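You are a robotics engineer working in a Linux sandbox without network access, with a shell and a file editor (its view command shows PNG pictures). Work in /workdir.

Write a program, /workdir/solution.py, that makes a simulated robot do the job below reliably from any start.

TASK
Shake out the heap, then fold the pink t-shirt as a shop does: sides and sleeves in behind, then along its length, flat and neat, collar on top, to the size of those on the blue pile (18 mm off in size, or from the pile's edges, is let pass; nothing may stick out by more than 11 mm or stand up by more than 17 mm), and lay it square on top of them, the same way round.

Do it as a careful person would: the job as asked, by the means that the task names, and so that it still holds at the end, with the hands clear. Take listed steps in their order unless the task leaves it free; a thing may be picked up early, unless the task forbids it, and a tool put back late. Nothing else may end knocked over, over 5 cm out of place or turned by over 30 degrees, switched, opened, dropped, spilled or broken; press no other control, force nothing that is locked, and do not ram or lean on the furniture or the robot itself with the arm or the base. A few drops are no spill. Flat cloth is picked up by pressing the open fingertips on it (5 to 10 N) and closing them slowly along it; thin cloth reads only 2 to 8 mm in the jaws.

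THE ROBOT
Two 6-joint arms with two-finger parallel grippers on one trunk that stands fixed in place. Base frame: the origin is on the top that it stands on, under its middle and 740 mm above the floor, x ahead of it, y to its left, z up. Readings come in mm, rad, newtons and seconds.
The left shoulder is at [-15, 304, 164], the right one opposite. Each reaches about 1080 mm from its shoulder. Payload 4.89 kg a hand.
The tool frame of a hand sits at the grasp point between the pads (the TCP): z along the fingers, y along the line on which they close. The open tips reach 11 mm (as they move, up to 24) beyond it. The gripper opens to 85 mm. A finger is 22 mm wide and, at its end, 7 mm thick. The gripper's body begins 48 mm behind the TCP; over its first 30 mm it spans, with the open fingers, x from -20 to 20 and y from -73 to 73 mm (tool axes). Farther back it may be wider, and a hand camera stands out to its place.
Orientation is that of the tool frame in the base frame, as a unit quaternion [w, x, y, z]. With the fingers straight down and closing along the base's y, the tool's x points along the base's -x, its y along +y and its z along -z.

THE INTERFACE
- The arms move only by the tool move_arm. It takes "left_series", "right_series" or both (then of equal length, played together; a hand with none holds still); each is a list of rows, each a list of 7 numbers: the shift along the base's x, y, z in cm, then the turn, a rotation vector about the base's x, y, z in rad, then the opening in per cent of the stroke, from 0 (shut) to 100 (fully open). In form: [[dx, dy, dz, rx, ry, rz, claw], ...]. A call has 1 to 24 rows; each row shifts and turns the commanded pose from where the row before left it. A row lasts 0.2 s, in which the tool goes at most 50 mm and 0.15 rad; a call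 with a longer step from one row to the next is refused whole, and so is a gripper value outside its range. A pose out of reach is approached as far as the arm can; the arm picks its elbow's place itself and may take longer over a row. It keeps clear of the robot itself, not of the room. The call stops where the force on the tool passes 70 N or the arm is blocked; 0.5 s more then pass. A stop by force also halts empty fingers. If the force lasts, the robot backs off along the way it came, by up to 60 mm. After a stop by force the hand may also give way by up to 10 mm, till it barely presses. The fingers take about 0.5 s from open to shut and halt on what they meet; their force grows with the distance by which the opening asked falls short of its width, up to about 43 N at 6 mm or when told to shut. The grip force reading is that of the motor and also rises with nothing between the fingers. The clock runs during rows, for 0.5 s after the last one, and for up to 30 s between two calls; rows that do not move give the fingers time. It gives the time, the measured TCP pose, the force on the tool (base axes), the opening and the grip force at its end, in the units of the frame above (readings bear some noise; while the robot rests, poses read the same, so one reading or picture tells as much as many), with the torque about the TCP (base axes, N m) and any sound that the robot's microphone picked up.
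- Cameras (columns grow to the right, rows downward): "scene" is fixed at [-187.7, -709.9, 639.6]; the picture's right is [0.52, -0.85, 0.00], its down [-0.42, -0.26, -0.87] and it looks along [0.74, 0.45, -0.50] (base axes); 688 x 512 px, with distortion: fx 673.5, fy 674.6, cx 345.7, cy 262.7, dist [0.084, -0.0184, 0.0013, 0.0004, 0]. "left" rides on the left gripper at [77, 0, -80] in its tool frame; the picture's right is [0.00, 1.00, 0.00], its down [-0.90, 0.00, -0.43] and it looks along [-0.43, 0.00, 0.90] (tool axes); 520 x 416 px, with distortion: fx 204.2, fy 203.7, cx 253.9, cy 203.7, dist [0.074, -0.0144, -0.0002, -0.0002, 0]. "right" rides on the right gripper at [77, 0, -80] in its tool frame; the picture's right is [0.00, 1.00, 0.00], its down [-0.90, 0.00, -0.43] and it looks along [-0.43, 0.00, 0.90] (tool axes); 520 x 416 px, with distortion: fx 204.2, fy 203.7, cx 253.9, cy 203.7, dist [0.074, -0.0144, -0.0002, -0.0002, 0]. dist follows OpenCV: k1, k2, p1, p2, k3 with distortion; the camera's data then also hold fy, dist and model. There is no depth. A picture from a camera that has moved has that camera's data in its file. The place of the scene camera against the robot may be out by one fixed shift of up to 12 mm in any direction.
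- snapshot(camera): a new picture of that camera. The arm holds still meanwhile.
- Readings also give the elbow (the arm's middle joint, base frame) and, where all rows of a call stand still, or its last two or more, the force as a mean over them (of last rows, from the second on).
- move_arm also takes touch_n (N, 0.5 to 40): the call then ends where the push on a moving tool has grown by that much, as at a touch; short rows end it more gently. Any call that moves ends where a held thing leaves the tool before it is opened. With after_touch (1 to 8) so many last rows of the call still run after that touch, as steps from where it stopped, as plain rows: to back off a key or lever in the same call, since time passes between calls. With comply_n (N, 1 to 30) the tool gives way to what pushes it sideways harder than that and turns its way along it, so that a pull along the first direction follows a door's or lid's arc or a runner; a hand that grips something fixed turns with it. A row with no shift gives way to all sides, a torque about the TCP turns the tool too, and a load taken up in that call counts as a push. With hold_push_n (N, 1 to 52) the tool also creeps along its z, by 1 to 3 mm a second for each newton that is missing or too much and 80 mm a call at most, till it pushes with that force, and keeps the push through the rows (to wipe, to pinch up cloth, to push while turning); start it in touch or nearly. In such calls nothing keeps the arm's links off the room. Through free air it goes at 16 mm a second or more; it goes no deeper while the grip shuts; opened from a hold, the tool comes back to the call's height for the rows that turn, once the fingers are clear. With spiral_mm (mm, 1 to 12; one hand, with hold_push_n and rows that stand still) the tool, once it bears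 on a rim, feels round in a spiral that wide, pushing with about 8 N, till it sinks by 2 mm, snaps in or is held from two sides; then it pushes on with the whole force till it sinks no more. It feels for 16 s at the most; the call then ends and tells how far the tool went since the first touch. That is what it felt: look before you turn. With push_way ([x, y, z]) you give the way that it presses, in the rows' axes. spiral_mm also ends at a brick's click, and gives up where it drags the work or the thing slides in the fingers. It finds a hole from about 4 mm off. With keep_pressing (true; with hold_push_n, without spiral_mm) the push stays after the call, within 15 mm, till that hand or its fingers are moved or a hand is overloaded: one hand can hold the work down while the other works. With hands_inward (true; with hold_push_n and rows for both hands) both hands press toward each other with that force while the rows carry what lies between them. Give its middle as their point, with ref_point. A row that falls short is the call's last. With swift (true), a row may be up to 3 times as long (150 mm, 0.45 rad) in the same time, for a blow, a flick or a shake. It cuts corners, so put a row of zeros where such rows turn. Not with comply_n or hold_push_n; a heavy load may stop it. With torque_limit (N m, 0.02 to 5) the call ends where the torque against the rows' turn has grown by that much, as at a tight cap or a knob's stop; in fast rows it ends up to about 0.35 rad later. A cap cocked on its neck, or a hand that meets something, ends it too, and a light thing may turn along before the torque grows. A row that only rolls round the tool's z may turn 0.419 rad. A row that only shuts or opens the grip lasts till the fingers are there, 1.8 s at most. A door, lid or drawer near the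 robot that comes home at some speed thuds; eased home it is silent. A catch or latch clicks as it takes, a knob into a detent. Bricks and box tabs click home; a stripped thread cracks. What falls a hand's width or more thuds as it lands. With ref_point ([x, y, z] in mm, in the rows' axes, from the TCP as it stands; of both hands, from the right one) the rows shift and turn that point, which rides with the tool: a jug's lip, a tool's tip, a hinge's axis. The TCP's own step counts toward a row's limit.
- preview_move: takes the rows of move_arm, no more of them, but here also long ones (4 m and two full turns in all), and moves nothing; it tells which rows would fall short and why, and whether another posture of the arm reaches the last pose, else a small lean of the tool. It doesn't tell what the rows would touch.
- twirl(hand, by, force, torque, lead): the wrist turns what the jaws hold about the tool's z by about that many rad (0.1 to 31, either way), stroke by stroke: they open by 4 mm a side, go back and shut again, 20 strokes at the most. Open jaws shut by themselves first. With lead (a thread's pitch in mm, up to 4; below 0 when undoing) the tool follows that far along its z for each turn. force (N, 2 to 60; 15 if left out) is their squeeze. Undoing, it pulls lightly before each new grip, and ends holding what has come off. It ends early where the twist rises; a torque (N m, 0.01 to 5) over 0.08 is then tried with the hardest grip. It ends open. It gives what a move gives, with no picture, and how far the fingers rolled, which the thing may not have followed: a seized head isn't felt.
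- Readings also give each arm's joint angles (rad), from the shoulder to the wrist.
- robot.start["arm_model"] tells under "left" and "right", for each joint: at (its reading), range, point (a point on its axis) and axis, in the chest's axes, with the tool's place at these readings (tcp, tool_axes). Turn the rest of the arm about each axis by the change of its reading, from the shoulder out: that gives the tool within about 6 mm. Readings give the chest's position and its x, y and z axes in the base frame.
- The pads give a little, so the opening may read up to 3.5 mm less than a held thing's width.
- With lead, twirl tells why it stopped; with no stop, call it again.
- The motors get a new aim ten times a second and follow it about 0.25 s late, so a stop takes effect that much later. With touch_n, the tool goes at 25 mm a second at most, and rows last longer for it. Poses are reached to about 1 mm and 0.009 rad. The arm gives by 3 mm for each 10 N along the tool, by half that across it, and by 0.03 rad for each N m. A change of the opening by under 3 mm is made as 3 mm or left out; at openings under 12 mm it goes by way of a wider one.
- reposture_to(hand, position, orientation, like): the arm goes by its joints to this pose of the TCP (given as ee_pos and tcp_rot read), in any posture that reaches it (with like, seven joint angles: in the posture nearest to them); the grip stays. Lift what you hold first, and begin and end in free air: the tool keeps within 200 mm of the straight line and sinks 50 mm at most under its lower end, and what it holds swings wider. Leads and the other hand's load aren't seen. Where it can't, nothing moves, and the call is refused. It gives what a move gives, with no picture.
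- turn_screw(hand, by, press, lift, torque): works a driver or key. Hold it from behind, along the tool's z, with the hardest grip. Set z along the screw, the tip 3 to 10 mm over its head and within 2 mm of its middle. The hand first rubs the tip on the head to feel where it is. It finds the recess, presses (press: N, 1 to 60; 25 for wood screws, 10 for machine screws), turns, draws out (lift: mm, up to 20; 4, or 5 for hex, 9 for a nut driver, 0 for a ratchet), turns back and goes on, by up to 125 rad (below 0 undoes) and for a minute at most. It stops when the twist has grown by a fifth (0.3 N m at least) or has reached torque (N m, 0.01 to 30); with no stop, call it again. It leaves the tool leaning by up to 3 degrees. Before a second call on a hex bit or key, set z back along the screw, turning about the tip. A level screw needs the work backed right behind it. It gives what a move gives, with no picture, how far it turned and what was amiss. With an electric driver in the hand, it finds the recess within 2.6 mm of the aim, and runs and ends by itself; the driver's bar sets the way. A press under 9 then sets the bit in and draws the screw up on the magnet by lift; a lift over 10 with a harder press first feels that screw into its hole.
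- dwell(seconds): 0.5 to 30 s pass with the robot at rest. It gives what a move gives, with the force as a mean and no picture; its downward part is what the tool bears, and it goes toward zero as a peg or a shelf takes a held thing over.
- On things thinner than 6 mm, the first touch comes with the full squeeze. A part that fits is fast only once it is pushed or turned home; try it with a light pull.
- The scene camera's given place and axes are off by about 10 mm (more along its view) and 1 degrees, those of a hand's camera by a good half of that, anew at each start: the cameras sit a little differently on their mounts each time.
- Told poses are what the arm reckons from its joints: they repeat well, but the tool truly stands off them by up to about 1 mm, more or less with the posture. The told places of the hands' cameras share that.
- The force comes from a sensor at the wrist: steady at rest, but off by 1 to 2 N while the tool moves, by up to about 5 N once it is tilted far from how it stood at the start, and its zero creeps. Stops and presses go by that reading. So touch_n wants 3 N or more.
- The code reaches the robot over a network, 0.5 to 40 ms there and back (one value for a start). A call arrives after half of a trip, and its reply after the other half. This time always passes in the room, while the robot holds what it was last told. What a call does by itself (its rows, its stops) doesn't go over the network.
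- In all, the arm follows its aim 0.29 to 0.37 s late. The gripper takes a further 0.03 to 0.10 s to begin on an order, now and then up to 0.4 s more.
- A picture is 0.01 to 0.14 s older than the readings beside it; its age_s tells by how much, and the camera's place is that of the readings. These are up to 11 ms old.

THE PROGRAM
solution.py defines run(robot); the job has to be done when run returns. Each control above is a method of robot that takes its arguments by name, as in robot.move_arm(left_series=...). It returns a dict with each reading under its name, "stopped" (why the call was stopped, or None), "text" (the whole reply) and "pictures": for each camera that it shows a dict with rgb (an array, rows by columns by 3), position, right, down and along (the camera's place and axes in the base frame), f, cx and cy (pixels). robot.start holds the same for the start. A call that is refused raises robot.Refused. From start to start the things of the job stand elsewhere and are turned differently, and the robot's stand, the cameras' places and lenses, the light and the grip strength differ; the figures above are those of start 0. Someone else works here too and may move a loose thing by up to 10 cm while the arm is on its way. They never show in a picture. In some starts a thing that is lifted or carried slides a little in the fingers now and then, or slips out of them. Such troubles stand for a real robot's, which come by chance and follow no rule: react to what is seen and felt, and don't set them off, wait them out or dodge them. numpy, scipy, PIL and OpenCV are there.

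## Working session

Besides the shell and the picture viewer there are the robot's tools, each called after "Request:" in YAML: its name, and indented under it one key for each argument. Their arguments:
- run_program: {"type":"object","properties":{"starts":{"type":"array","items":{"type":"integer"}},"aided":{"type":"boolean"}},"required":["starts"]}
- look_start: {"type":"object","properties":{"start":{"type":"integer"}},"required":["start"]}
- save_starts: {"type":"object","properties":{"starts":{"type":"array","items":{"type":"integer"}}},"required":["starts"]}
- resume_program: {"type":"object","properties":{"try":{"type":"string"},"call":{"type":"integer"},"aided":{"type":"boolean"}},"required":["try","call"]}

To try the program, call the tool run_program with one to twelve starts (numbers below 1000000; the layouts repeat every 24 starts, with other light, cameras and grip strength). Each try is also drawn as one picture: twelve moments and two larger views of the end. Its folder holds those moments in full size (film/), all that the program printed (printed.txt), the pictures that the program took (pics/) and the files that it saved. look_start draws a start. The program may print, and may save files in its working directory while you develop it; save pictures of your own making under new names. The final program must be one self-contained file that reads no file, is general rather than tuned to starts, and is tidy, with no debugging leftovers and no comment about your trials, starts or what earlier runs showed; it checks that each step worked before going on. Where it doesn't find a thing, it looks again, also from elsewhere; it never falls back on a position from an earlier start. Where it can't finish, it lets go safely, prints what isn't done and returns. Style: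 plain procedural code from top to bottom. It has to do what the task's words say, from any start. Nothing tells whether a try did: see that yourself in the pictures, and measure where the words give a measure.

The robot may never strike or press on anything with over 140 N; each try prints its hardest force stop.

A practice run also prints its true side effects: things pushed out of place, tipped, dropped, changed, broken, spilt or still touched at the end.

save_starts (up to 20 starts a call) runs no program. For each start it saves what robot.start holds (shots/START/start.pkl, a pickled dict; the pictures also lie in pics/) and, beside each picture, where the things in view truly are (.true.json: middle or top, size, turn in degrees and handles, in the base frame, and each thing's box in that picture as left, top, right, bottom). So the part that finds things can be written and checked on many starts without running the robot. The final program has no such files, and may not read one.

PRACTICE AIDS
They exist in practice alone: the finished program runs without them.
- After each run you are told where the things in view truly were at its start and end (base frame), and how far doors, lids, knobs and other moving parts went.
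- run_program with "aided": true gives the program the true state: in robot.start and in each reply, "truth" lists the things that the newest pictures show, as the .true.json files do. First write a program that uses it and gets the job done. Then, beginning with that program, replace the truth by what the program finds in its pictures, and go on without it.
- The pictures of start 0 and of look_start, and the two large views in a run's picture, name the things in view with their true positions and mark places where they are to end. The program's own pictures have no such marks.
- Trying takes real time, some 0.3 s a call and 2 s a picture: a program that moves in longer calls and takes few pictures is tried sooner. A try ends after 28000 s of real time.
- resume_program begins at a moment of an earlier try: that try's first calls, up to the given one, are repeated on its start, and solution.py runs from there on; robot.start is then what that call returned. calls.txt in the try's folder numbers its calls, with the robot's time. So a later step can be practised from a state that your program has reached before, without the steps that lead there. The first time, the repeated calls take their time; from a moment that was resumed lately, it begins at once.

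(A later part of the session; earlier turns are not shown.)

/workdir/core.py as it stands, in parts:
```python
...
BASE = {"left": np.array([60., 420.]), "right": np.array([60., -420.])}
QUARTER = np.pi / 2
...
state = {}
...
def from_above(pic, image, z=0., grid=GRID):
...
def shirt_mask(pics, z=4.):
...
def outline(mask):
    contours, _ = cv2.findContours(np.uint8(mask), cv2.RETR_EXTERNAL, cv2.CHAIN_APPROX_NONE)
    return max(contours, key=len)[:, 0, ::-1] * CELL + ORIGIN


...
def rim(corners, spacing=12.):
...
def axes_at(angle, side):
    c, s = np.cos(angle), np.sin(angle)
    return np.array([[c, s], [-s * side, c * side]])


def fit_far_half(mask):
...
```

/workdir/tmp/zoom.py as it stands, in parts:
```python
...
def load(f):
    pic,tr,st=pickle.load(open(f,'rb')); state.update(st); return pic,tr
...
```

```bash
cd /workdir; cat dbg.py; cat steps.py; cat solution.py
```

```text
import core, os, re, time, pickle, cv2, numpy as np
from core import *
np.set_printoptions(precision=1,suppress=True,linewidth=220)
D={'t0':time.time(),'n':0,'truth':None}
def start_no():
    m=re.search(r'start(\d+)',os.getcwd()); return int(m.group(1)) if m else 0
def log(*a):
    with open('log.txt','a') as f: print(*a,file=f)
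def note(o):
    s=f"[{time.time()-D['t0']:.0f}s t={o['time']}]"
    for h in HANDS: s+=f" {h[0].upper()}{np.round(o[h+'_ee_pos']).astype(int)} F{np.array(o[h+'_contact_force'])} w{o[h+'_width']} g{o[h+'_finger_force']}"
    ex=[l for l in o['text'].split('\n') if not l.startswith(('time','left_','right_','chest','left joints allow','right joints allow','stops so far'))]
    log(s,ex or '')
    if ex: print(o['time'],[e[:150] for e in ex])
core.note=note
def look(hand):
    o=state['robot'].snapshot(camera=hand); D['truth']=o.get('truth')
    pic=o['pictures'][hand]; pic['hand']=hand
    D['n']+=1
    pickle.dump((pic,D['truth'],{k:v for k,v in state.items() if k not in('robot',)}),open(f"p{D['n']:02d}.pkl",'wb'))
    t=truth()
    if t: log('TRUTH',D['n'],{k:np.round(v,2).tolist() for k,v in t.items() if k not in('box','name','corners')})
    return pic
core.look=look
def truth():
    for x in D['truth'] or []:
        if x['name'].startswith('pink'): return x
def show(name,pic,marks=(),lines=(),z=4.):
    im=from_above(pic,pic['rgb'][:,:,::-1].copy(),z)
    px=lambda q:(int((q[1]-ORIGIN[1])/CELL),int((q[0]-ORIGIN[0])/CELL))
    for q in marks: cv2.drawMarker(im,px(q),(0,255,255),0,9)
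    for l in lines: cv2.polylines(im,[np.array([px(q) for q in l])],True,(0,255,0),1)
    t=truth()
    if t:
        for k,q in zip('ABCDn',t['own_corners']+[t['neck']]): cv2.putText(im,k,(px(q)[0]-4,px(q)[1]+4),0,0.4,(255,255,255),1)
    cv2.putText(im,f"s{start_no()} {name}",(4,im.shape[0]-60),0,0.6,(0,255,255),1)
    cv2.imwrite(f"o{D['n']:02d}_{name}.png",im[30:-45,50:-50])
core.show=show
import sys
sys.path.insert(0,'/workdir')
from dbg import *

def clear_of_base(hand, xy, rot, need=295.):
    out=np.asarray(xy[:2])-BASE[hand]; r=np.linalg.norm(out)
    return lean(rot,-out/r*np.arcsin(np.clip((need-r)/260,0,0.75)))

def far_end(mask, origin, inset=16.):
    P=GRID[mask]; end=P[np.argmax(np.linalg.norm(P-origin,axis=1))]
    way=unit(end-P[np.linalg.norm(P-end,axis=1)<45].mean(0))
    return end-inset*way

def draw_line(hand, closing, length):
    s=SIDE[hand]; o=OTHER[hand]; p=closing[-1][0] if closing[-1][0] is not None else place(hand); top=min(650,length+90); x=min(480,state['wall']-140)
    move(80,**{hand:closing+[to([p[0],p[1],120]),to([x-20,s*20,top],inward(hand,-0.8))],
            o:[to(gap=60)]+[to()]*(len(closing)-1)+[to([*place(o)[:2],max(130,place(o)[2])]),to([x-20,-s*400,330],inward(o),85)]})
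    move(100,**{hand:[to([x-20,s*20,top-90]),to([x-20,s*20,top]),to([x-20,s*20,top-90]),to([x-20,s*20,top]),to(rows=2)]})
    move(75,**{hand:[to([x,-s*20,top-70]),to([x,s*(length*0.45-20),top*0.42],inward(hand,-0.4)),to([x,s*(length-60),50],inward(hand))],
            o:[to(),to(),to([x,-s*150,380])]})
    pic=look(o); q=far_end(shirt_mask([pic],8.),place(hand)[:2]); show('line',pic,[q])
    return q

def pair(x,yc,span,z,rots=(None,None),rows=1,yaw=0.):
    d=np.array([-np.sin(yaw),np.cos(yaw)])*span/2
    return {h:to([*([x,yc]+SIDE[h]*d),z],r,rows=rows) for h,r in zip(HANDS,rots)}
def seq(*ws): return {h:[w[h] for w in ws] for h in HANDS}
def then(a,b):
    n=max(map(len,a.values()))
    return {h:a.get(h,[to()]*n)+b[h] for h in HANDS}

def overview(name,z=4.):
    E=state['wall']
    move(110,left=[to(place('left')*[1,1,0]+[0,0,150]),to([400,400,350],down(),85)],right=[to(place('right')*[1,1,0]+[0,0,150]),to([E-230,-20,470],down(0,0.2),85),to()])
    pic=look('right'); show(name,pic,z=z); return pic

def unfold(tilt):
    E=state['wall']
    pic=look('right'); c=GRID[shirt_mask([pic],50.)].mean(0)
    r=clear_of_base('right',c,inward('right'))
    move(100,right=[to([*c,200],r,85),to([*c,45])],left=to([420,350,330],inward('left')))
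    q=draw_line('right',[to(gap=g) for g in (68,51,34,17,0,0,0,0)],340)
    move(90,right=[to(gap=60,rows=2),to(place('right')+[0,0,100])],left=[to(),to([420,400,330])])
    q=draw_line('right',pinch({'right':(q,inward('right'))},55)['right'],560)
    w=pinch({'left':(q,inward('left'))},55)
    span=np.linalg.norm(place('right')[:2]-q); x0=max(215,E-370); yc=-45 if E<600 else -80
    move(80,**then(w,seq(pair(400,yc,span,250),pair(x0+60,yc,span,440),pair(x0+60,yc,span,360),pair(x0+60,yc,span,440),pair(x0,yc,span,440,rows=3))))
    rots=[lean(inward(h),[0.3,0]) for h in HANDS]
    move(60,**seq(pair(x0,yc,span,340),pair((x0+E-55)/2,yc,span,170),pair(E-55,yc,span,40,rots)))
    move(90,right=[to(gap=40,rows=2),to(place('right')+[-30,0,80]),to([E-230,-100,440],down(0,0.2),85),to()])
    pic=look('right'); mask=shirt_mask([pic]); O=outline(mask); B=place('left')[:2]
    d=np.linalg.norm(O-B,axis=1); cand=O[(np.abs(d-395)<5)]; e=cand[np.argmin(cand[:,0])]
    P=GRID[mask]; way=unit(P[np.linalg.norm(P-e,axis=1)<40].mean(0)-e); q=e+14*way
    show('diag',pic,[q])
    a=np.arctan2(*(B-q)[::-1])
    w=pinch({'right':(q,down(a))},45)
    span=405.; rots=(inward('left',tilt),inward('right'))
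    lift={'right':to([q[0]+30,q[1],200]),'left':to([B[0]-20,B[1],200])}
    move(80,**then(w,seq(lift,pair(E-200,-10,span,500,rots))))
    move(right=to(place('right')-[0,80,0],rows=16),touch=3.)
    span=place('left')[1]-place('right')[1]-4; print('span',round(span))
    move(90,**seq(pair(E-200,0,span,500),pair(E-200,0,span,410),pair(E-200,0,span,500),pair(E-200,0,span,410),pair(E-200,0,span,500),pair(E-75,0,span,470,rows=4),pair(E-75,0,span,450,rows=2)))
    xe=max(E-430,170)
    ends=tuple(clear_of_base(h,[xe,SIDE[h]*span/2],inward(h),330) for h in HANDS)
    move(50,**seq(pair(E-120,0,span,385),pair(xe,0,span,80,ends)))
    move(90,**{h:[to(gap=50,rows=3),to(place(h)+[90,0,70])] for h in HANDS})
    return overview('side')

def ridge(hand,u):
    """closing across u"""
    u=u*np.sign(u[1])*-SIDE[hand]
    return down(np.arctan2(u[1],u[0]))

def fold_line_hang(pic,T=106.):
    E=state['wall']
    o,ax,q=fit_far_half(shirt_mask([pic])); print('fit',round(q,2))
    P=o+np.array([[16,T],[432,T]])@ax; P=P[np.argsort(-P[:,1])]
    show('pick',pic,P,[o+HALF_SHIRT@ax])
    w=pinch({h:(p,ridge(h,ax[0])) for h,p in zip(HANDS,P)},40)
    span=416.; rots=[inward(h) for h in HANDS]
    lift={h:to([p[0]-30,p[1],150]) for h,p in zip(HANDS,P)}
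    move(70,**then(w,seq(lift,pair(E-200,0,span,450,rots),pair(E-200,0,span,390),pair(E-200,0,span,450))))
    return span

def method_b(span):
    E=state['wall']; X1=E-80; X2=X1-212; tipx=X2+160
    move(45,**seq(pair(tipx+30,0,span,420,rows=3),pair(tipx+30,0,span,390,rows=2),pair(tipx-30,0,span,355),pair(X2-25,0,span,200),pair(X2+20,0,span,200,rows=2),pair(X1-40,0,span,65),pair(X1,0,span,32,rows=2)))
    move(60,**{h:[to(gap=30,rows=3),to(place(h)+[-5,0,70])] for h in HANDS})

def method_c(span):
    E=state['wall']; yaw=-0.2; yc=-50
    rots=[Rot.from_rotvec([0,0,yaw])*inward(h) for h in HANDS]
    v=np.array([np.cos(yaw),np.sin(yaw)]); c=np.array([E-25+26,yc])-372*v
    at=lambda d,z,**k: pair(*(c+d*v),span,z,yaw=yaw,**k)
    ends=[clear_of_base(h,at(0,0)[h][0],r,290) for h,r in zip(HANDS,rots)]
    far=[lean(r,[0.45,0]) for r in rots]
    move(45,**seq(at(300,430,rots=far,rows=3),at(300,400,rows=2),at(270,340),at(150,170,rots=rots),at(40,65,rots=ends),at(0,35,rows=2)))
    move(60,**{h:[to(gap=30,rows=3),to(place(h)+[15,0,70])] for h in HANDS})

def far_flap(pic,T=106.):
    E=state['wall']
    o,ax,q=fit_far_half(shirt_mask([pic])); print('fit',round(q,2))
    ST=np.array([[16,158],[335,232]]); P=o+ST@ax; order=np.argsort(-P[:,1]); P=P[order]; ST=ST[order]
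    show('pick',pic,P,[o+HALF_SHIRT@ax])
    rots={h:lean(ridge(h,ax[0]),[np.clip((p[0]-E+75)/100,0,0.2),0]) for h,p in zip(HANDS,P)}
    w=pinch({h:(p,rots[h]) for h,p in zip(HANDS,P)},36)
    ways={}
    for h,(s,t) in zip(HANDS,ST):
        r=t-T; ways[h]=w[h]
        for k,a in enumerate(np.linspace(0,np.pi,9)[1:]):
            ways[h].append(to([*(o+np.array([s,T+r*np.cos(a)+4*a/np.pi])@ax),26+0.75*r*np.sin(a)+10*a/np.pi],lean(ridge(h,ax[0]),ax[1]*(0.2+0.55*a/np.pi))))
    move(45,**ways)
    move(60,**{h:[to(gap=30,rows=3),to(place(h)+[*(-ax[1]*35),45])] for h in HANDS})

def restore(robot,f):
    begin(robot); st=pickle.load(open(f,'rb'))[2]; state['mount']=st['mount']; state['wall']=st['wall']; D['n']=20

def box(mask,toward):
    (cx,cy),(a,b),ang=cv2.minAreaRect(np.float32(outline(mask)))
    cand=[axes_at(np.radians(ang)+k*QUARTER,1) for k in range(4)]
    ax=max(cand,key=lambda x:x[0]@toward); P=outline(mask)@ax.T
    return (P.max(0)+P.min(0))/2@ax,ax,P.max(0)-P.min(0)

def park_left():
    return [to([400,560,400],down(),85),to([300,740,400],down(0.6)),to([130,810,400],down(1.2))]

def over(xy,z=330):
    return to([xy[0]+30,xy[1],z],down(0,0.44),85)

def side_view(c,name):
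    move(110,right=[to([c[0]+60,c[1]-330,150],lean(inward('right'),[-0.15,0.75])*Rot.from_rotvec([0,0,0]),85),to()])
    pic=look('right'); cv2.imwrite(f"o{D['n']:02d}_{name}.png",pic['rgb'][::-1,::-1,::-1])

def lay_on_pile(pile,tilt,hang=250.):
    c,ax=pile[:2]; u=ax[0]; rot=down(np.arctan2(u[1],u[0])+state['roll'])
    at=lambda s,z,t=0.,**k: to([*(c+s*u),z],lean(rot,u*t),**k)
    move(70,right=[at(175,hang+75),to(rows=3)])
    move(40,right=[at(150,hang+45),at(30,hang-85,tilt*0.4),at(-75,95,tilt),at(-108,41+26,tilt,rows=3)])
    back=np.array([*(-u*np.sin(tilt)),np.cos(tilt)])
    move(40,right=[to(gap=22,rows=3),to(place('right')+back*45+[0,0,5],rows=3),to(place('right')+back*60+[0,0,80])])

def turned(hand,u): return Rot.from_rotvec([0,0,np.arctan2(u[1],u[0])])*inward(hand)

def wall_excess(point, rot, gap):
    balls=[([0,s*(gap/2+3),tip(gap)-12],13) for s in (1,-1)]+[([0,s*(44+gap/8),-62],22) for s in (1,-1)]+[([80,0,-88],27),([-55,0,-150],25),([0,0,-242],62)]
    return max(point[0]+rot.apply(b)[0]+r for b,r in balls)+6-state['wall']

def in_reach(**ways):
    series={}
    for h,path in plan(ways,45).items(): series[h+'_series']=rows_for(h,path[:24])[0]
    return 'every row is in reach' in state['robot'].preview_move(**series)['text']

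def pick_middle(pic,toward,s_fold=229.,inset=32.,gap=40,push=7.):
    c,ax,size=box(shirt_mask([pic],10.),toward); print('strip',c,ax[0],size)
    half=size[1]/2-inset; P={h:c+ax[0]*(s_fold-size[0]/2)+SIDE[h]*half*ax[1] for h in HANDS}
    for tilt in np.arange(0,0.5,0.05):
        rots={h:lean(turned(h,ax[0]),[tilt+0.25*(P[h][0]<P[OTHER[h]][0]),0]) for h in HANDS}
        if all(wall_excess([*P[h],0]-rots[h].apply([0,0,tip(gap)]),rots[h],gap)<0 for h in HANDS): break
    print('tilt',tilt); show('mid',pic,P.values())
    move(110,**{h:[to([*(P[h]+[0,SIDE[h]*150]),200],rots[h],gap),to([*P[h],110],rows=5)] for h in HANDS})
    w=pinch({h:(P[h],rots[h]) for h in HANDS},gap,base=2.,push=push)
    mid=(P['left']+P['right'])/2; a=np.arctan2(ax[0][1],ax[0][0])
    move(45,**then(w,seq({h:to([*P[h],120]) for h in HANDS},pair(mid[0]-30,mid[1],2*half+4,325,yaw=a))))
    snap('lift'); return mid+[-30,0],a,2*half+4

def lay_two(pile,mid,a,span,leans=((0,0.2),(0,0)),end=-104,zend=41+34,wipe=20,hang=245.):
    c,ax=pile[:2]; u,v=ax; b=np.arctan2(u[1],u[0])
    def at(s,z,k=0.,**kw):
        return pair(*(c+s*u),span,z,[lean(turned(h,u),k*np.array(l)@ax) for h,l in zip(HANDS,leans)],yaw=b,**kw)
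    goal=c+175*u
    move(60,**seq(*[pair(*(mid+(goal-mid)*f),span,325,[turned(h,axes_at(a+(b-a)*f,1)[0]) for h in HANDS],yaw=a+(b-a)*f) for f in np.linspace(0,1,7)[2:]],at(175,325,rows=3)))
    snap('hang')
    move(40,**seq(at(145,hang+45),at(25,hang-75,0.6),at(-65,100,1),at(end,zend,1,rows=3)))
    move(40,**{h:[to(gap=24,rows=3),to(place(h)+[*(-u*wipe),6],rows=3),to(place(h)+[*(-u*wipe),70])] for h in HANDS})
    move(70,**seq(at(60,220,0.6),at(180,260)))

def inspect(pile):
    move(110,left=[to([400,400,330],inward('left'),85)]+park_left()[1:],right=[to(),to([330,100,330],down(0.5,0.2),85),over(pile[0]),to()])
    pic=look('right'); a=np.array([[-122,-107.5],[-122,107.5],[122,107.5],[122,-107.5]])
    G=pile[0]+np.stack(np.meshgrid(np.arange(-170,170,.65),np.arange(-160,160,.65),indexing='ij'),-1)@pile[1]
    im=from_above(pic,pic['rgb'][:,:,::-1].copy(),52,G); px=lambda q:(int((q[1]+160)/.65),int((q[0]+170)/.65))
    cv2.rectangle(im,px(a[0]),px(a[2]),(0,255,255),1)
    c=pile[0]-pile[1][1]*300+pile[1][0]*70
    move(110,right=[to([*c,250],inward('right')),to([*c,75],lean(inward('right'),unit(pile[0]-c)*1.0)),to()]) if False else None
    c=np.array([330.,-150]); d=unit(pile[0]-c)
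    move(110,right=[to([*c,250],inward('right')),to([*c,170],down(np.arctan2(d[1],d[0]),-0.8)),to()])
    side=look('right')['rgb'][::-1,::-1,::-1]
    side=cv2.resize(side[150:400,130:400],None,fx=2.1,fy=2.1)[:im.shape[0]]
    cv2.imwrite('result.png',np.hstack([im[:side.shape[0]],side]))

def snap(name):
    ims=[state['robot'].snapshot(camera=c)['pictures'][c]['rgb'][:,:,::-1] for c in ('scene','left','right')]
    cv2.imwrite(name+'.png',np.hstack([ims[0][:416,:440],ims[1][:,60:460],ims[2][:,60:460]]))
import sys
sys.path.insert(0,'/workdir')
from steps import *
def run(robot):
    restore(robot,'/workdir/runs/013_start0/p14.pkl'); E=state['wall']
    pile=(np.array([200.,183]),axes_at(np.radians(13),1))
    pic=look('right'); t=truth()
    mid,a,span=pick_middle(pic,np.array(t['neck'][:2])-t['centre'][:2],s_fold=236,inset=18,gap=44,push=9)
    lay_two(pile,mid,a,span,leans=((0,0.25),(0,0)))
    inspect(pile)
```

```bash
cd /workdir; ls runs | tr '\n' ' ' | cut -c1-3000; echo; ls runs/022_start0 runs/022_start0/film; cat runs/022_start0/printed.txt | cut -c1-400; cat shots/0/pics/*scene.true.json | head -c 3000
```

```text
002_start1 004_start0 005_start0 006_start1 006_start2 006_start7 006_start8 007_start11 007_start4 008_start14 009_start10 009_start13 009_start3 009_start6 010_start0 010_start1 010_start10 010_start11 010_start2 010_start3 010_start4 010_start5 010_start6 010_start7 010_start8 010_start9 011_start12 011_start13 011_start14 011_start15 011_start16 011_start17 011_start18 011_start19 011_start20 011_start21 011_start22 011_start23 012_start0 012_start14 012_start16 012_start18 012_start22 012_start3 012_start6 012_start9 013_start0 013_start1 013_start14 013_start16 013_start18 013_start2 013_start3 013_start5 013_start6 013_start7 013_start8 013_start9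 014_start0 014_start1 014_start14 014_start16 014_start17 014_start21 014_start22 014_start23 014_start3 014_start5 014_start6 014_start9 015_start0 016_start0 016_start1 016_start2 016_start3 016_start4 016_start5 016_start6 016_start7 017_start0 017_start1 017_start10 017_start11 017_start2 017_start3 017_start4 017_start5 017_start6 017_start7 017_start8 017_start9 018_start0 019_start0 019_start1 019_start10 019_start11 019_start12 019_start13 019_start14 019_start2 019_start4 019_start6 019_start7 019_start8 020_start0 021_start0 022_start0 

runs/022_start0:
calls.txt
film
film.png
hang.png
lift.png
log.txt
o21_mid.png
p21.pkl
p22.pkl
p23.pkl
pics
printed.txt
result.png
solution.py

runs/022_start0/film:
00_114s.png
01_114s.png
02_120s.png
03_120s.png
04_126s.png
05_126s.png
06_130s.png
07_130s.png
08_138s.png
09_138s.png
10_144s.png
11_144s.png
strip [470.  16.] [0. 1.] [486.8 200.9]
tilt 0.25
{"time_s": 0.0, "things": [{"name": "pink t-shirt", "centre": [429.0, -371.0, 35.0], "corners": [[328.0, -292.0, 4.0], [391.0, -468.0, 6.0], [525.0, -443.0, 7.0], [476.0, -290.0, 10.0]], "top_z": 128.0, "own_corners": [[349.0, -359.0, 2.0], [426.0, -348.0, 1.0], [435.0, -471.0, 1.0], [376.0, -292.0, 3.0]], "lies_open": 0.17, "neck": [516.0, -432.0, 2.0], "box": [260, 312, 429, 441]}]}
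```

View /workdir/start0/pics/000_scene.png

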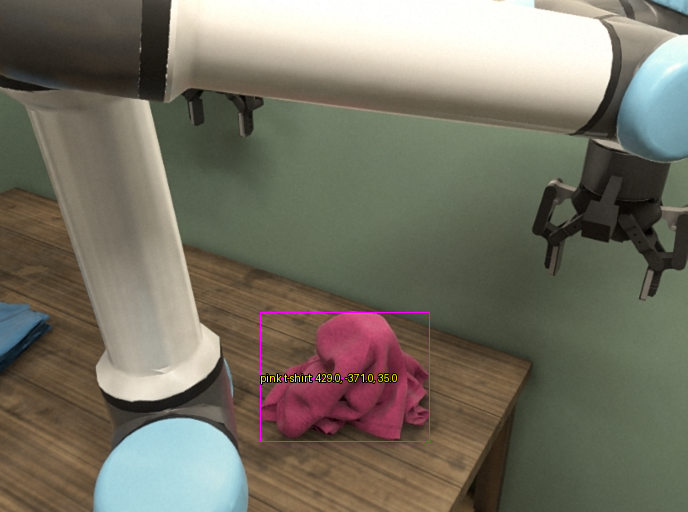

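View /workdir/runs/022_start0/film.png

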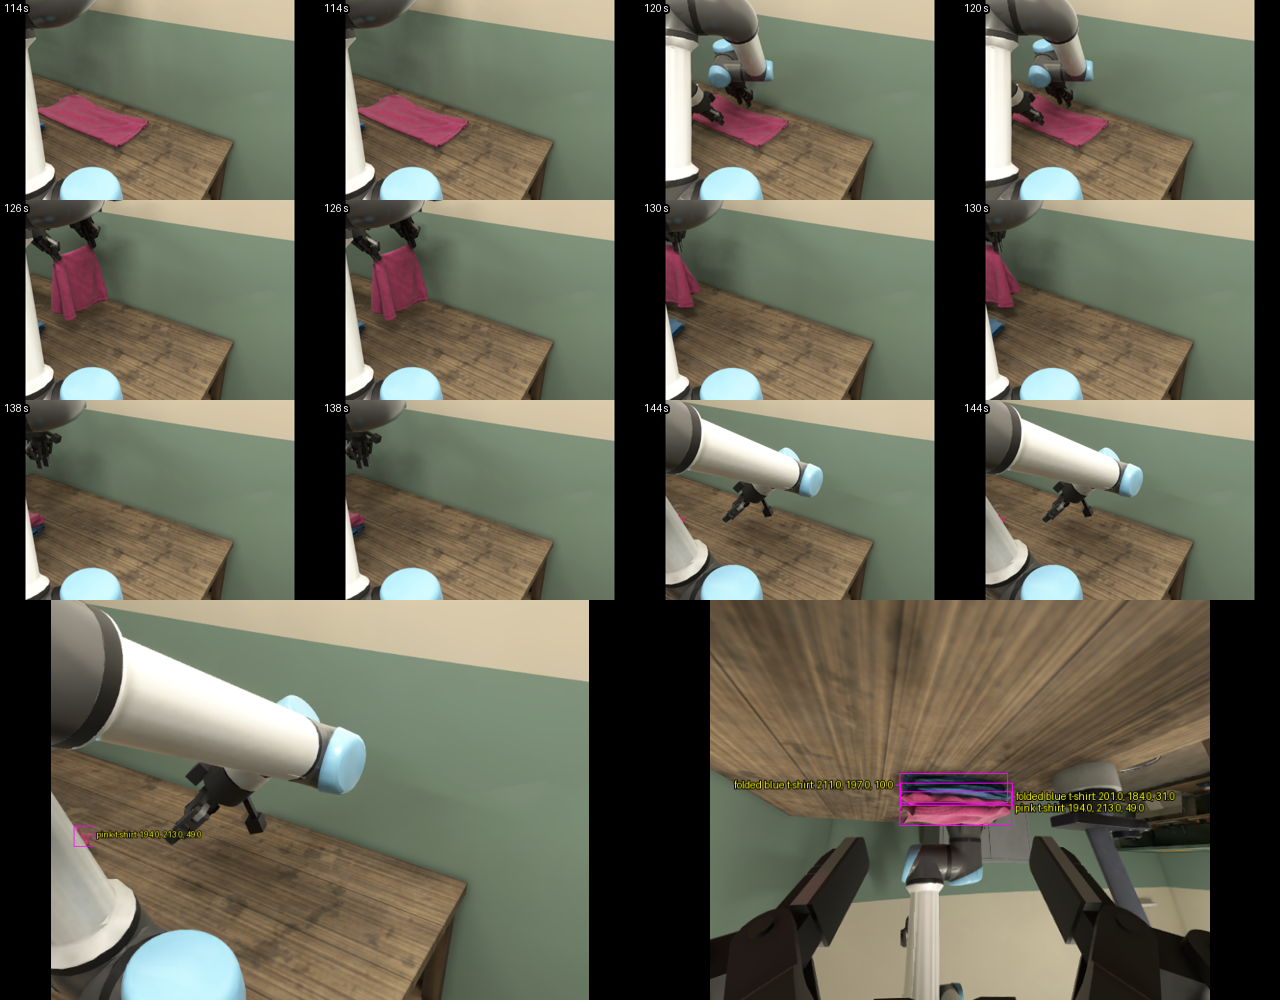

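```bash
cd /workdir; cat tmp/res.py; cat tmp/mont.py; ls runs/013_start0 runs/014_start0; cat runs/014_start0/solution.py; cat runs/013_start0/solution.py; cat runs/012_start0/solution.py | head -80
```

```text
import cv2,numpy as np,sys,os
ims=[cv2.imread(f'runs/{sys.argv[1]}/{n}.png') for n in (sys.argv[2:] or ('lift','hang','result'))]
W=max(i.shape[1] for i in ims)
cv2.imwrite('tmp/m.png',np.vstack([np.pad(i,((0,0),(0,W-i.shape[1]),(0,0))) for i in ims]))
import sys, cv2, numpy as np
out=sys.argv[1]; cols=int(sys.argv[2]); fs=sys.argv[3:]
ims=[cv2.imread(f) for f in fs]
H=max(i.shape[0] for i in ims); W=max(i.shape[1] for i in ims)
rows=(len(ims)+cols-1)//cols
S=np.zeros((rows*H,cols*W,3),np.uint8)
for k,(i,f) in enumerate(zip(ims,fs)):
    i=i.copy(); cv2.putText(i,f.split('/')[-1][:-4],(4,16),0,0.55,(0,255,255),1,cv2.LINE_AA)
    r,c=divmod(k,cols); S[r*H:r*H+i.shape[0],c*W:c*W+i.shape[1]]=i
if S.shape[1]>2100:
    s=2100/S.shape[1]; S=cv2.resize(S,None,fx=s,fy=s,interpolation=cv2.INTER_AREA)
cv2.imwrite(out,S)
runs/013_start0:
calls.txt
film
film.png
log.txt
o10_line.png
o11_line.png
o12_diag.png
o13_pick.png
o13_side.png
o14_strip.png
p01.pkl
p02.pkl
p03.pkl
p04.pkl
p05.pkl
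p06.pkl
p07.pkl
p08.pkl
p09.pkl
p10.pkl
p11.pkl
p12.pkl
p13.pkl
p14.pkl
pics
printed.txt
solution.py

runs/014_start0:
calls.txt
film
film.png
log.txt
p01.pkl
p02.pkl
pics
printed.txt
solution.py
import sys
sys.path.insert(0,'/workdir')
from steps import *
def run(robot):
    begin(robot)
    for p,r in (([400,520,450],down(QUARTER,-0.3)),([330,620,480],down(QUARTER+0.6,-0.5))):
        move(110,left=[to(p,r),to()],right=[to([420,-400,330],inward('right')),to()])
        look('left')
import sys
sys.path.insert(0,'/workdir')
from steps import *
def run(robot):
    begin(robot); survey(); n=start_no(); k=[0,3,9,14,1,2,6,16,18,5,7,8].index(n)
    tilt=[0.6,0.,0.6,-0.5,0.,0.6][k%6]; print('tilt',tilt,'B' if k<6 else 'C')
    pic=unfold(tilt)
    span=fold_line_hang(pic)
    if k<6: method_b(span); overview('strip')
    else:
        method_c(span); far_flap(overview('flap1')); overview('strip')
import sys
sys.path.insert(0,'/workdir')
from dbg import *

def clear_of_base(hand, xy, rot, need=295.):
    out=np.asarray(xy[:2])-BASE[hand]; r=np.linalg.norm(out)
    return lean(rot,-out/r*np.arcsin(np.clip((need-r)/260,0,0.75)))

def far_end(mask, origin, inset=16.):
    P=GRID[mask]; end=P[np.argmax(np.linalg.norm(P-origin,axis=1))]
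    way=unit(end-P[np.linalg.norm(P-end,axis=1)<45].mean(0))
    return end-inset*way

def draw_line(hand, closing, length):
    s=SIDE[hand]; o=OTHER[hand]; p=closing[-1][0] if closing[-1][0] is not None else place(hand); top=min(650,length+90); x=min(480,state['wall']-140)
    move(80,**{hand:closing+[to([p[0],p[1],120]),to([x-20,s*20,top],inward(hand,-0.8))],
            o:[to(gap=60)]+[to()]*(len(closing)-1)+[to([*place(o)[:2],max(130,place(o)[2])]),to([x-20,-s*400,330],inward(o),85)]})
    move(100,**{hand:[to([x-20,s*20,top-90]),to([x-20,s*20,top]),to([x-20,s*20,top-90]),to([x-20,s*20,top]),to(rows=2)]})
    move(75,**{hand:[to([x,-s*20,top-70]),to([x,s*(length*0.45-20),top*0.42],inward(hand,-0.4)),to([x,s*(length-60),50],inward(hand))],
            o:[to(),to(),to([x,-s*150,380])]})
    pic=look(o); q=far_end(shirt_mask([pic],8.),place(hand)[:2]); show('line',pic,[q])
    return q

def pair(x,yc,span,z,rots=(None,None),rows=1):
    return {h:to([x,yc+SIDE[h]*span/2,z],r,rows=rows) for h,r in zip(HANDS,rots)}
def seq(*ws): return {h:[w[h] for w in ws] for h in HANDS}

def overview(name):
    E=state['wall']
    move(110,left=[to(place('left')*[1,1,0]+[0,0,150]),to([400,400,350],down(),85)],right=[to(place('right')*[1,1,0]+[0,0,150]),to([E-210,-40,500],down(0,0.2),85),to()])
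    pic=look('right'); show(name,pic); return pic

def run(robot):
    begin(robot); pics=survey(); E=state['wall']; print('wall',E)
    pic=look('right'); c=GRID[shirt_mask([pic],50.)].mean(0); show('heap',pic,[c],z=50.)
    r=clear_of_base('right',c,inward('right'))
    move(100,right=[to([*c,200],r,85),to([*c,45])],left=to([420,350,330],inward('left')))
    q=draw_line('right',[to(gap=g) for g in (68,51,34,17,0,0,0,0)],340)
    q=draw_line('left',pinch({'left':(q,inward('left'))},55)['left'],560)
    w=pinch({'right':(q,inward('right'))},55)['right']
    span=np.linalg.norm(place('left')[:2]-q); x0=max(215,E-380); print('span',span)
    up=seq(pair(400,0,span,250),pair(x0+60,0,span,440),pair(x0+60,0,span,360),pair(x0+60,0,span,440),pair(x0,0,span,440,rows=3))
    move(80,left=[to()]*len(w)+up['left'],right=w+up['right'])
    move(60,**seq(pair(x0,0,span,340),pair((x0+E-85)/2,0,span,170),pair(E-85,0,span,40)))
    move(90,left=[to(gap=50,rows=2),to(place('left')+[-20,0,80]),to([E-210,100,440],down(0,0.2),85),to()])
    pic=look('left'); mask=shirt_mask([pic]); O=outline(mask); B=place('right')[:2]
    d=np.linalg.norm(O-B,axis=1); cand=O[(np.abs(d-400)<5)]; e=cand[np.argmin(cand[:,0])]
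    P=GRID[mask]; way=unit(P[np.linalg.norm(P-e,axis=1)<40].mean(0)-e); q=e+14*way
    show('diag',pic,[q])
    a=np.arctan2(*(q-B)[::-1])-QUARTER
    w=pinch({'left':(q,down(a-QUARTER))},45)['left']
    span=412.; rots=(inward('left'),inward('right'))
    lift={'left':to([q[0]+30,q[1],200]),'right':to([B[0]-20,B[1],200])}
    up=seq(lift,pair(E-200,0,span,530,rots),pair(E-200,0,span,450),pair(E-200,0,span,530),pair(E-110,0,span,500,rows=3))
    move(80,left=w+up['left'],right=[to()]*len(w)+up['right'])
    xe=max(E-450,170)
    ends=tuple(clear_of_base(h,[xe,SIDE[h]*span/2],inward(h),330) for h in HANDS)
    move(55,**seq(pair(E-90,0,span,390),pair(E-150,0,span,300),pair(xe,0,span,75,ends)))
    move(**{h:to(gap=50,rows=2) for h in HANDS})
    move(90,**{h:to(place(h)+[90,0,70]) for h in HANDS})
    overview('side')
```

```bash
cd /workdir; python3 tmp/mont.py tmp/m.png 6 $(ls runs/013_start*/o*_side.png | head -12) $(ls runs/013_start*/o*_strip.png runs/013_start*/o*_flap1.png); python3 -c "
import cv2;print(cv2.imread('tmp/m.png').shape)"
```

```text
(921, 2100, 3)
```

View /workdir/tmp/m.png

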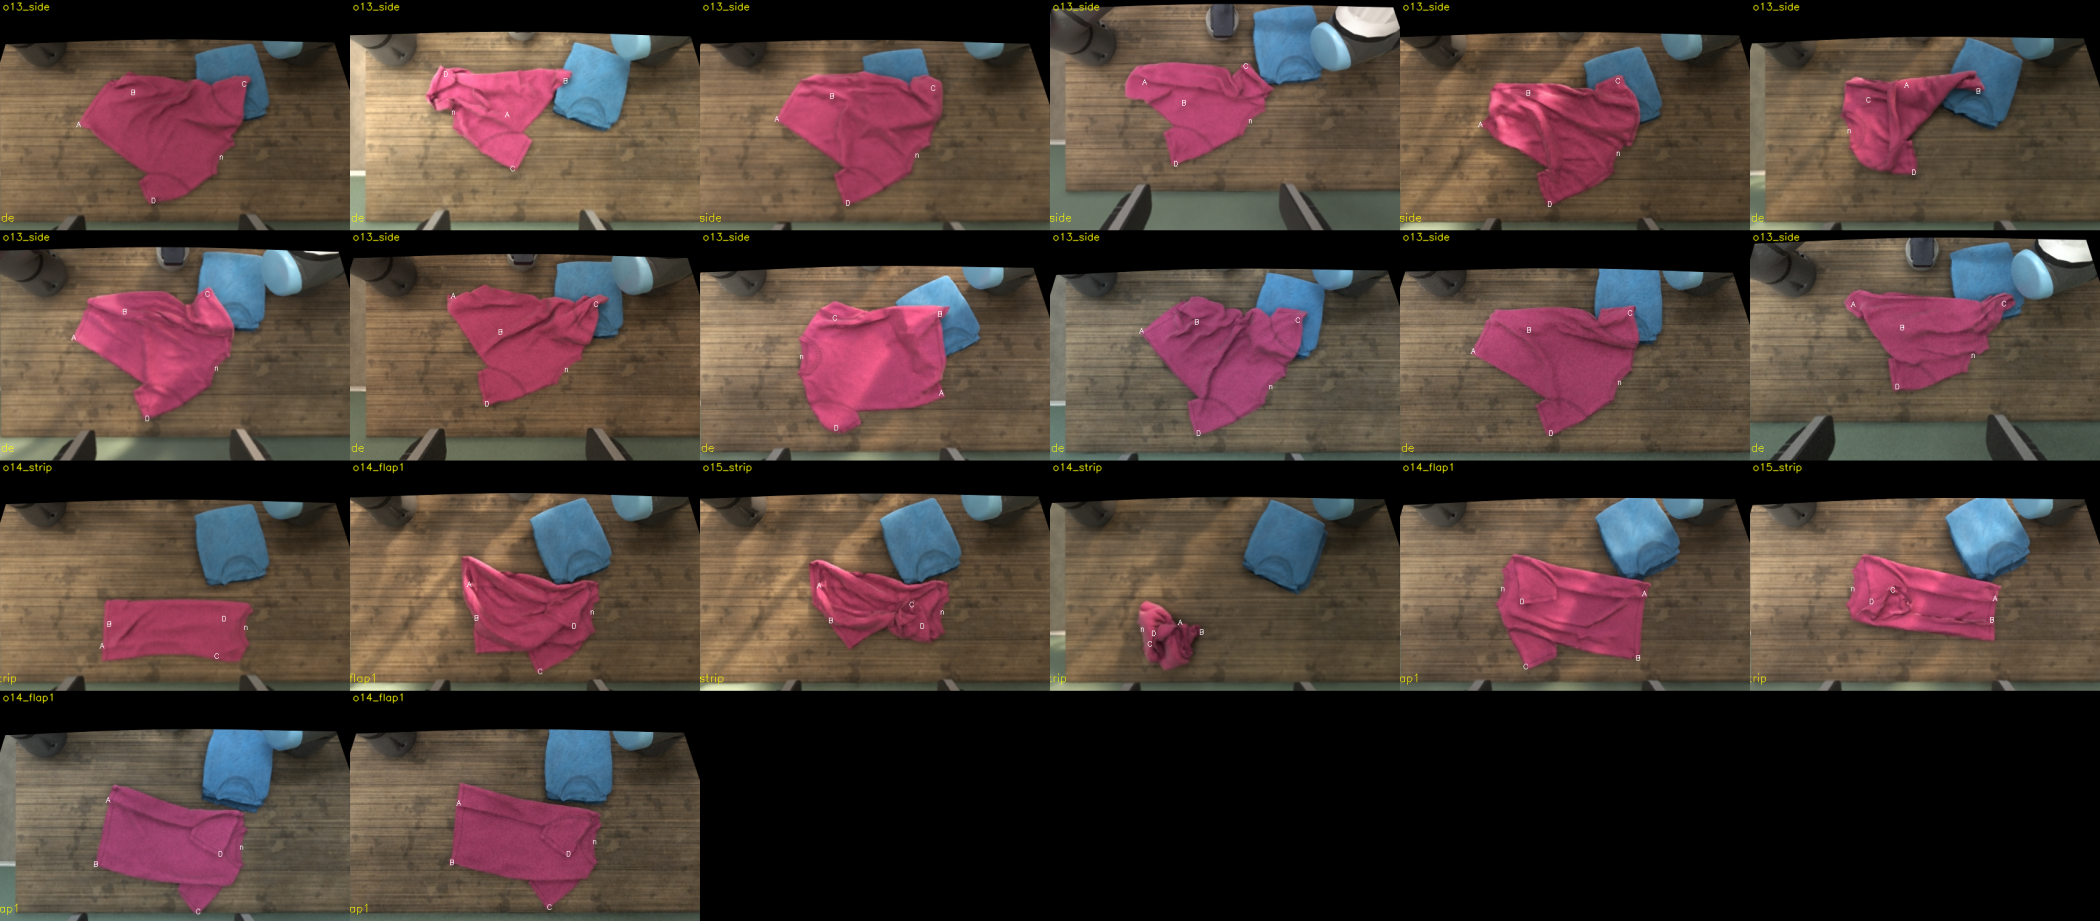

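```bash
cd /workdir; cat > tmp/plan.py <<'E'
import sys,pickle; sys.path.insert(0,'/workdir')
from core import *
P=pickle.load(open('tmp/piles.pkl','rb'))
Es={n:543 if n in(9,16,22,23) else 593 if n in (3,5,17,21) else 643 for n in range(24)}
T=104
def margins(o,ax,E,pc,pax):
    at=lambda st: o[...,None,:]+np.array(st,float)@ax
    edge=rim(np.array([[0,174],[0,-T],[447,-T],[470,-56],[470,56],[428,149],[356,266]],float),25)[0]
    q=np.abs((at(edge)-pc)@pax.T)-[125,112]
    pile=np.where(q.max(-1)>0,np.linalg.norm(np.maximum(q,0),axis=-1),q.max(-1)).min(-1)
    wall=E-35-at([[8,170],[340,252]])[...,0].max(-1)
    wall2=E-90-at([[10,88],[430,88]])[...,0].max(-1)
    base=np.linalg.norm(at([[16,-T],[10,-86]])-BASE['right'],axis=-1).min(-1)-190
    stand=at([[447,-T]])[...,0,0]-90
    return np.stack([pile,wall,wall2,base*0.5,stand],-1)
for n in range(24):
    pc,pa=P[n][0],P[n][1]; E=Es[n]; pax=axes_at(pa if abs(pa)<1 else np.radians(pa),1)
    O=np.stack(np.meshgrid(np.arange(200,560,5.),np.arange(-520,-100,5.)),-1).reshape(-1,2)
    out=[]
    for yaw in (-0.15,0,0.15,0.3,0.45):
        ax=axes_at(QUARTER+yaw,-1)
        m=margins(O,ax,E,np.array(pc[:2]),pax); k=m.min(1).argmax()
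        out.append(f"{yaw}: {O[k].astype(int)} {m[k].min():.0f}")
    print(n,E,np.round(pc[:2]),round(float(pa),2),' | '.join(out))
E
python3 tmp/plan.py; grep -h TRUTH runs/013_start*/log.txt | grep -o "'lies_open': [0-9.]*" | tr -d "'lies_open: " | tr '\n' ' '; for n in 2 5 6 7 8 16 18; do echo $n $(ls runs/013_start$n/o*png | xargs -n1 basename); done
```

```text
0 643 [201. 184.] 0.23 -0.15: [ 315 -370] -8 | 0: [ 350 -520] 6 | 0.15: [ 385 -520] 25 | 0.3: [ 405 -520] 39 | 0.45: [ 420 -520] 38
1 643 [205. 218.] -0.26 -0.15: [ 315 -370] -8 | 0: [ 350 -520] 6 | 0.15: [ 385 -520] 25 | 0.3: [ 405 -520] 39 | 0.45: [ 420 -520] 38
2 643 [196. 188.] -0.35 -0.15: [ 315 -375] -9 | 0: [ 350 -520] 6 | 0.15: [ 385 -520] 25 | 0.3: [ 405 -520] 39 | 0.45: [ 420 -520] 38
3 593 [122. 183.] -0.03 -0.15: [ 270 -335] -15 | 0: [ 315 -520] -9 | 0.15: [ 350 -520] 10 | 0.3: [ 370 -520] 23 | 0.45: [ 395 -520] 13
4 643 [213. 202.] 0.23 -0.15: [ 310 -355] -6 | 0: [ 350 -520] 6 | 0.15: [ 385 -520] 25 | 0.3: [ 405 -520] 39 | 0.45: [ 420 -520] 38
5 593 [150. 204.] 0.05 -0.15: [ 275 -350] -19 | 0: [ 315 -520] -9 | 0.15: [ 350 -520] 10 | 0.3: [ 370 -520] 23 | 0.45: [ 395 -520] 13
6 643 [219. 204.] 0.51 -0.15: [ 310 -345] -3 | 0: [ 350 -520] 6 | 0.15: [ 385 -520] 25 | 0.3: [ 405 -520] 39 | 0.45: [ 420 -520] 38
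7 643 [201. 205.] -0.19 -0.15: [ 315 -380] -10 | 0: [ 350 -520] 6 | 0.15: [ 385 -520] 25 | 0.3: [ 405 -520] 39 | 0.45: [ 420 -520] 38
8 643 [166. 174.] 0.0 -0.15: [ 315 -375] -9 | 0: [ 350 -520] 6 | 0.15: [ 385 -520] 25 | 0.3: [ 405 -520] 39 | 0.45: [ 420 -520] 38
9 543 [ 98. 199.] 0.23 -0.15: [ 230 -330] -25 | 0: [ 275 -335] -20 | 0.15: [ 315 -520] -5 | 0.3: [ 335 -520] 8 | 0.45: [ 370 -520] -12
10 643 [167. 199.] 0.19 -0.15: [ 310 -350] -5 | 0: [ 350 -520] 6 | 0.15: [ 385 -520] 25 | 0.3: [ 405 -520] 39 | 0.45: [ 420 -520] 38
11 643 [185. 197.] -0.35 -0.15: [ 310 -355] -7 | 0: [ 350 -520] 6 | 0.15: [ 385 -520] 25 | 0.3: [ 405 -520] 39 | 0.45: [ 420 -520] 38
12 643 [197. 170.] 0.21 -0.15: [ 315 -380] -10 | 0: [ 350 -520] 6 | 0.15: [ 385 -520] 25 | 0.3: [ 405 -520] 39 | 0.45: [ 420 -520] 38
13 643 [178. 196.] 0.23 -0.15: [ 310 -355] -6 | 0: [ 350 -520] 6 | 0.15: [ 385 -520] 25 | 0.3: [ 405 -520] 39 | 0.45: [ 420 -520] 38
14 643 [212.  79.] 0.17 -0.15: [ 315 -520] -10 | 0: [ 350 -520] 6 | 0.15: [ 385 -520] 25 | 0.3: [ 405 -520] 39 | 0.45: [ 420 -520] 38
15 643 [205. 191.] 0.24 -0.15: [ 315 -365] -7 | 0: [ 350 -520] 6 | 0.15: [ 385 -520] 25 | 0.3: [ 405 -520] 39 | 0.45: [ 420 -520] 38
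16 543 [ 73. 204.] 0.16 -0.15: [ 225 -295] -21 | 0: [ 275 -330] -19 | 0.15: [ 315 -520] -5 | 0.3: [ 335 -520] 8 | 0.45: [ 370 -520] -12
17 593 [159. 204.] 0.37 -0.15: [ 270 -330] -13 | 0: [ 310 -340] -8 | 0.15: [ 350 -520] 10 | 0.3: [ 370 -520] 23 | 0.45: [ 395 -520] 13
18 643 [216. 155.] 0.31 -0.15: [ 315 -520] -10 | 0: [ 350 -520] 6 | 0.15: [ 385 -520] 25 | 0.3: [ 405 -520] 39 | 0.45: [ 420 -520] 38
19 643 [189. 190.] -0.12 -0.15: [ 315 -380] -10 | 0: [ 350 -520] 6 | 0.15: [ 385 -520] 25 | 0.3: [ 405 -520] 39 | 0.45: [ 420 -520] 38
20 643 [184. 205.] 0.17 -0.15: [ 310 -350] -5 | 0: [ 350 -520] 6 | 0.15: [ 385 -520] 25 | 0.3: [ 405 -520] 39 | 0.45: [ 420 -520] 38
21 593 [150. 191.] -0.1 -0.15: [ 275 -355] -21 | 0: [ 315 -520] -9 | 0.15: [ 350 -520] 10 | 0.3: [ 370 -520] 23 | 0.45: [ 395 -520] 13
22 543 [ 96. 204.] 0.05 -0.15: [ 230 -325] -23 | 0: [ 275 -335] -21 | 0.15: [ 315 -520] -5 | 0.3: [ 335 -520] 8 | 0.45: [ 370 -520] -12
23 543 [116. 202.] -0.09 -0.15: [ 235 -335] -28 | 0: [ 280 -520] -24 | 0.15: [ 315 -520] -5 | 0.3: [ 335 -520] 8 | 0.45: [ 370 -520] -12
0.17 0.17 0.17 0.17 0.17 0.17 0.17 0.17 0.17 0.21 0.36 0.71 0.78 0.48 0.17 0.17 0.17 0.17 0.17 0.17 0.17 0.17 0.17 0.23 0.31 0.43 0.48 0.17 0.17 0.17 0.17 0.17 0.17 0.17 0.17 0.17 0.2 0.31 0.7 0.78 0.17 0.17 0.17 0.17 0.17 0.17 0.17 0.17 0.17 0.22 0.37 0.6 0.53 0.17 0.17 0.17 0.17 0.17 0.17 0.17 0.17 0.17 0.23 0.35 0.68 0.72 0.59 0.46 0.17 0.17 0.17 0.17 0.17 0.17 0.17 0.17 0.17 0.22 0.32 0.47 0.45 0.16 0.17 0.17 0.17 0.17 0.17 0.17 0.17 0.17 0.17 0.22 0.33 0.71 0.75 0.17 0.17 0.17 0.17 0.17 0.17 0.17 0.17 0.17 0.22 0.35 0.63 0.65 0.17 0.17 0.17 0.17 0.17 0.17 0.17 0.17 0.17 0.21 0.35 0.51 0.82 0.7 0.53 0.17 0.17 0.17 0.17 0.17 0.17 0.17 0.17 0.17 0.21 0.31 0.69 0.75 0.68 0.17 0.17 0.17 0.17 0.17 0.17 0.17 0.17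 0.17 0.23 0.35 0.67 0.77 0.68 0.18 0.18 0.18 0.18 0.18 0.18 0.18 0.18 0.18 0.22 0.33 0.58 0.57 2 o10_line.png o11_line.png o12_diag.png o13_pick.png o13_side.png o14_strip.png
5 o10_line.png o11_line.png o12_diag.png o13_pick.png o13_side.png
6 o10_line.png o11_line.png o12_diag.png o13_pick.png o13_side.png o14_flap1.png o14_pick.png o15_strip.png
7 o10_line.png o11_line.png o12_diag.png o13_pick.png o13_side.png o14_flap1.png o14_pick.png
8 o10_line.png o11_line.png o12_diag.png o13_pick.png o13_side.png o14_flap1.png o14_pick.png
16 o10_line.png o11_line.png o12_diag.png o13_pick.png o13_side.png
18 o10_line.png o11_line.png o12_diag.png o13_pick.png o13_side.png o14_flap1.png o14_pick.png o15_strip.png
```

```bash
cd /workdir; cat > tmp/a.py <<'E'
import sys,pickle; sys.path.insert(0,'/workdir')
from core import *
np.set_printoptions(precision=1,suppress=True,linewidth=200)
ims=[]
for n,k in ((7,14),(8,14),(6,14),(6,15)):
    pic,tr,st=pickle.load(open(f'runs/013_start{n}/p{k}.pkl','rb')); state.update(st)
    m=shirt_mask([pic])
    if k==14: o,ax,q=fit_far_half(m)
    O=(outline(m)-o)@ax.T
    print(n,q,st['wall'],[ (round(O[np.abs(O[:,0]-s)<8,1].min()),round(O[np.abs(O[:,0]-s)<8,1].max())) for s in (20,100,200,300,400,430)],[t['top_z'] for t in tr if t['name'].startswith('pink')])
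    G=o+np.stack(np.meshgrid(np.arange(-30,500,.8),np.arange(-150,290,.8)),-1)@ax
    ims.append(from_above(pic,pic['rgb'][:,:,::-1].copy(),5,G))
cv2.imwrite('tmp/m.png',np.vstack([np.hstack(ims[:2]),np.hstack(ims[2:])]))
E
python3 tmp/a.py; cat runs/013_start7/calls.txt | cut -c1-120 | tail -32
```

```text
7 0.8153846153846154 644.0 [(-107, 168), (-99, 176), (-83, 178), (-81, 225), (-99, 207), (-100, 153)] [33.0]
8 0.7384615384615385 644.0 [(-97, 170), (-90, 175), (-83, 179), (-88, 220), (-91, 197), (-89, 157)] [29.0]
6 0.7846153846153846 642.0 [(-83, 176), (-87, 175), (-89, 170), (-92, 234), (-106, 200), (-108, 162)] [40.0]
6 0.7846153846153846 642.0 [(-77, 114), (-83, 113), (-88, 115), (-92, 118), (-106, 119), (-108, 115)] [35.0]
18 21.5 s move_arm
19 21.6 s snapshot
20 23.6 s move_arm
21 25.3 s move_arm
22 26.3 s move_arm
23 35.7 s move_arm
24 37.5 s move_arm
25 41.0 s move_arm
26 41.0 s snapshot
27 42.9 s move_arm
28 43.9 s move_arm
29 54.1 s move_arm
30 56.7 s move_arm
31 59.9 s move_arm
32 59.9 s snapshot
33 61.8 s move_arm
34 62.9 s move_arm
35 72.4 s move_arm
36 76.2 s move_arm
37 79.0 s move_arm
38 81.8 s move_arm
39 84.5 s move_arm
40 86.7 s move_arm
41 86.7 s snapshot
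42 89.9 s move_arm
43 90.9 s move_arm
44 105.1 s move_arm
45 109.7 s move_arm
46 112.7 s move_arm
47 114.9 s move_arm
48 114.9 s snapshot
49 117.3 s move_arm
```

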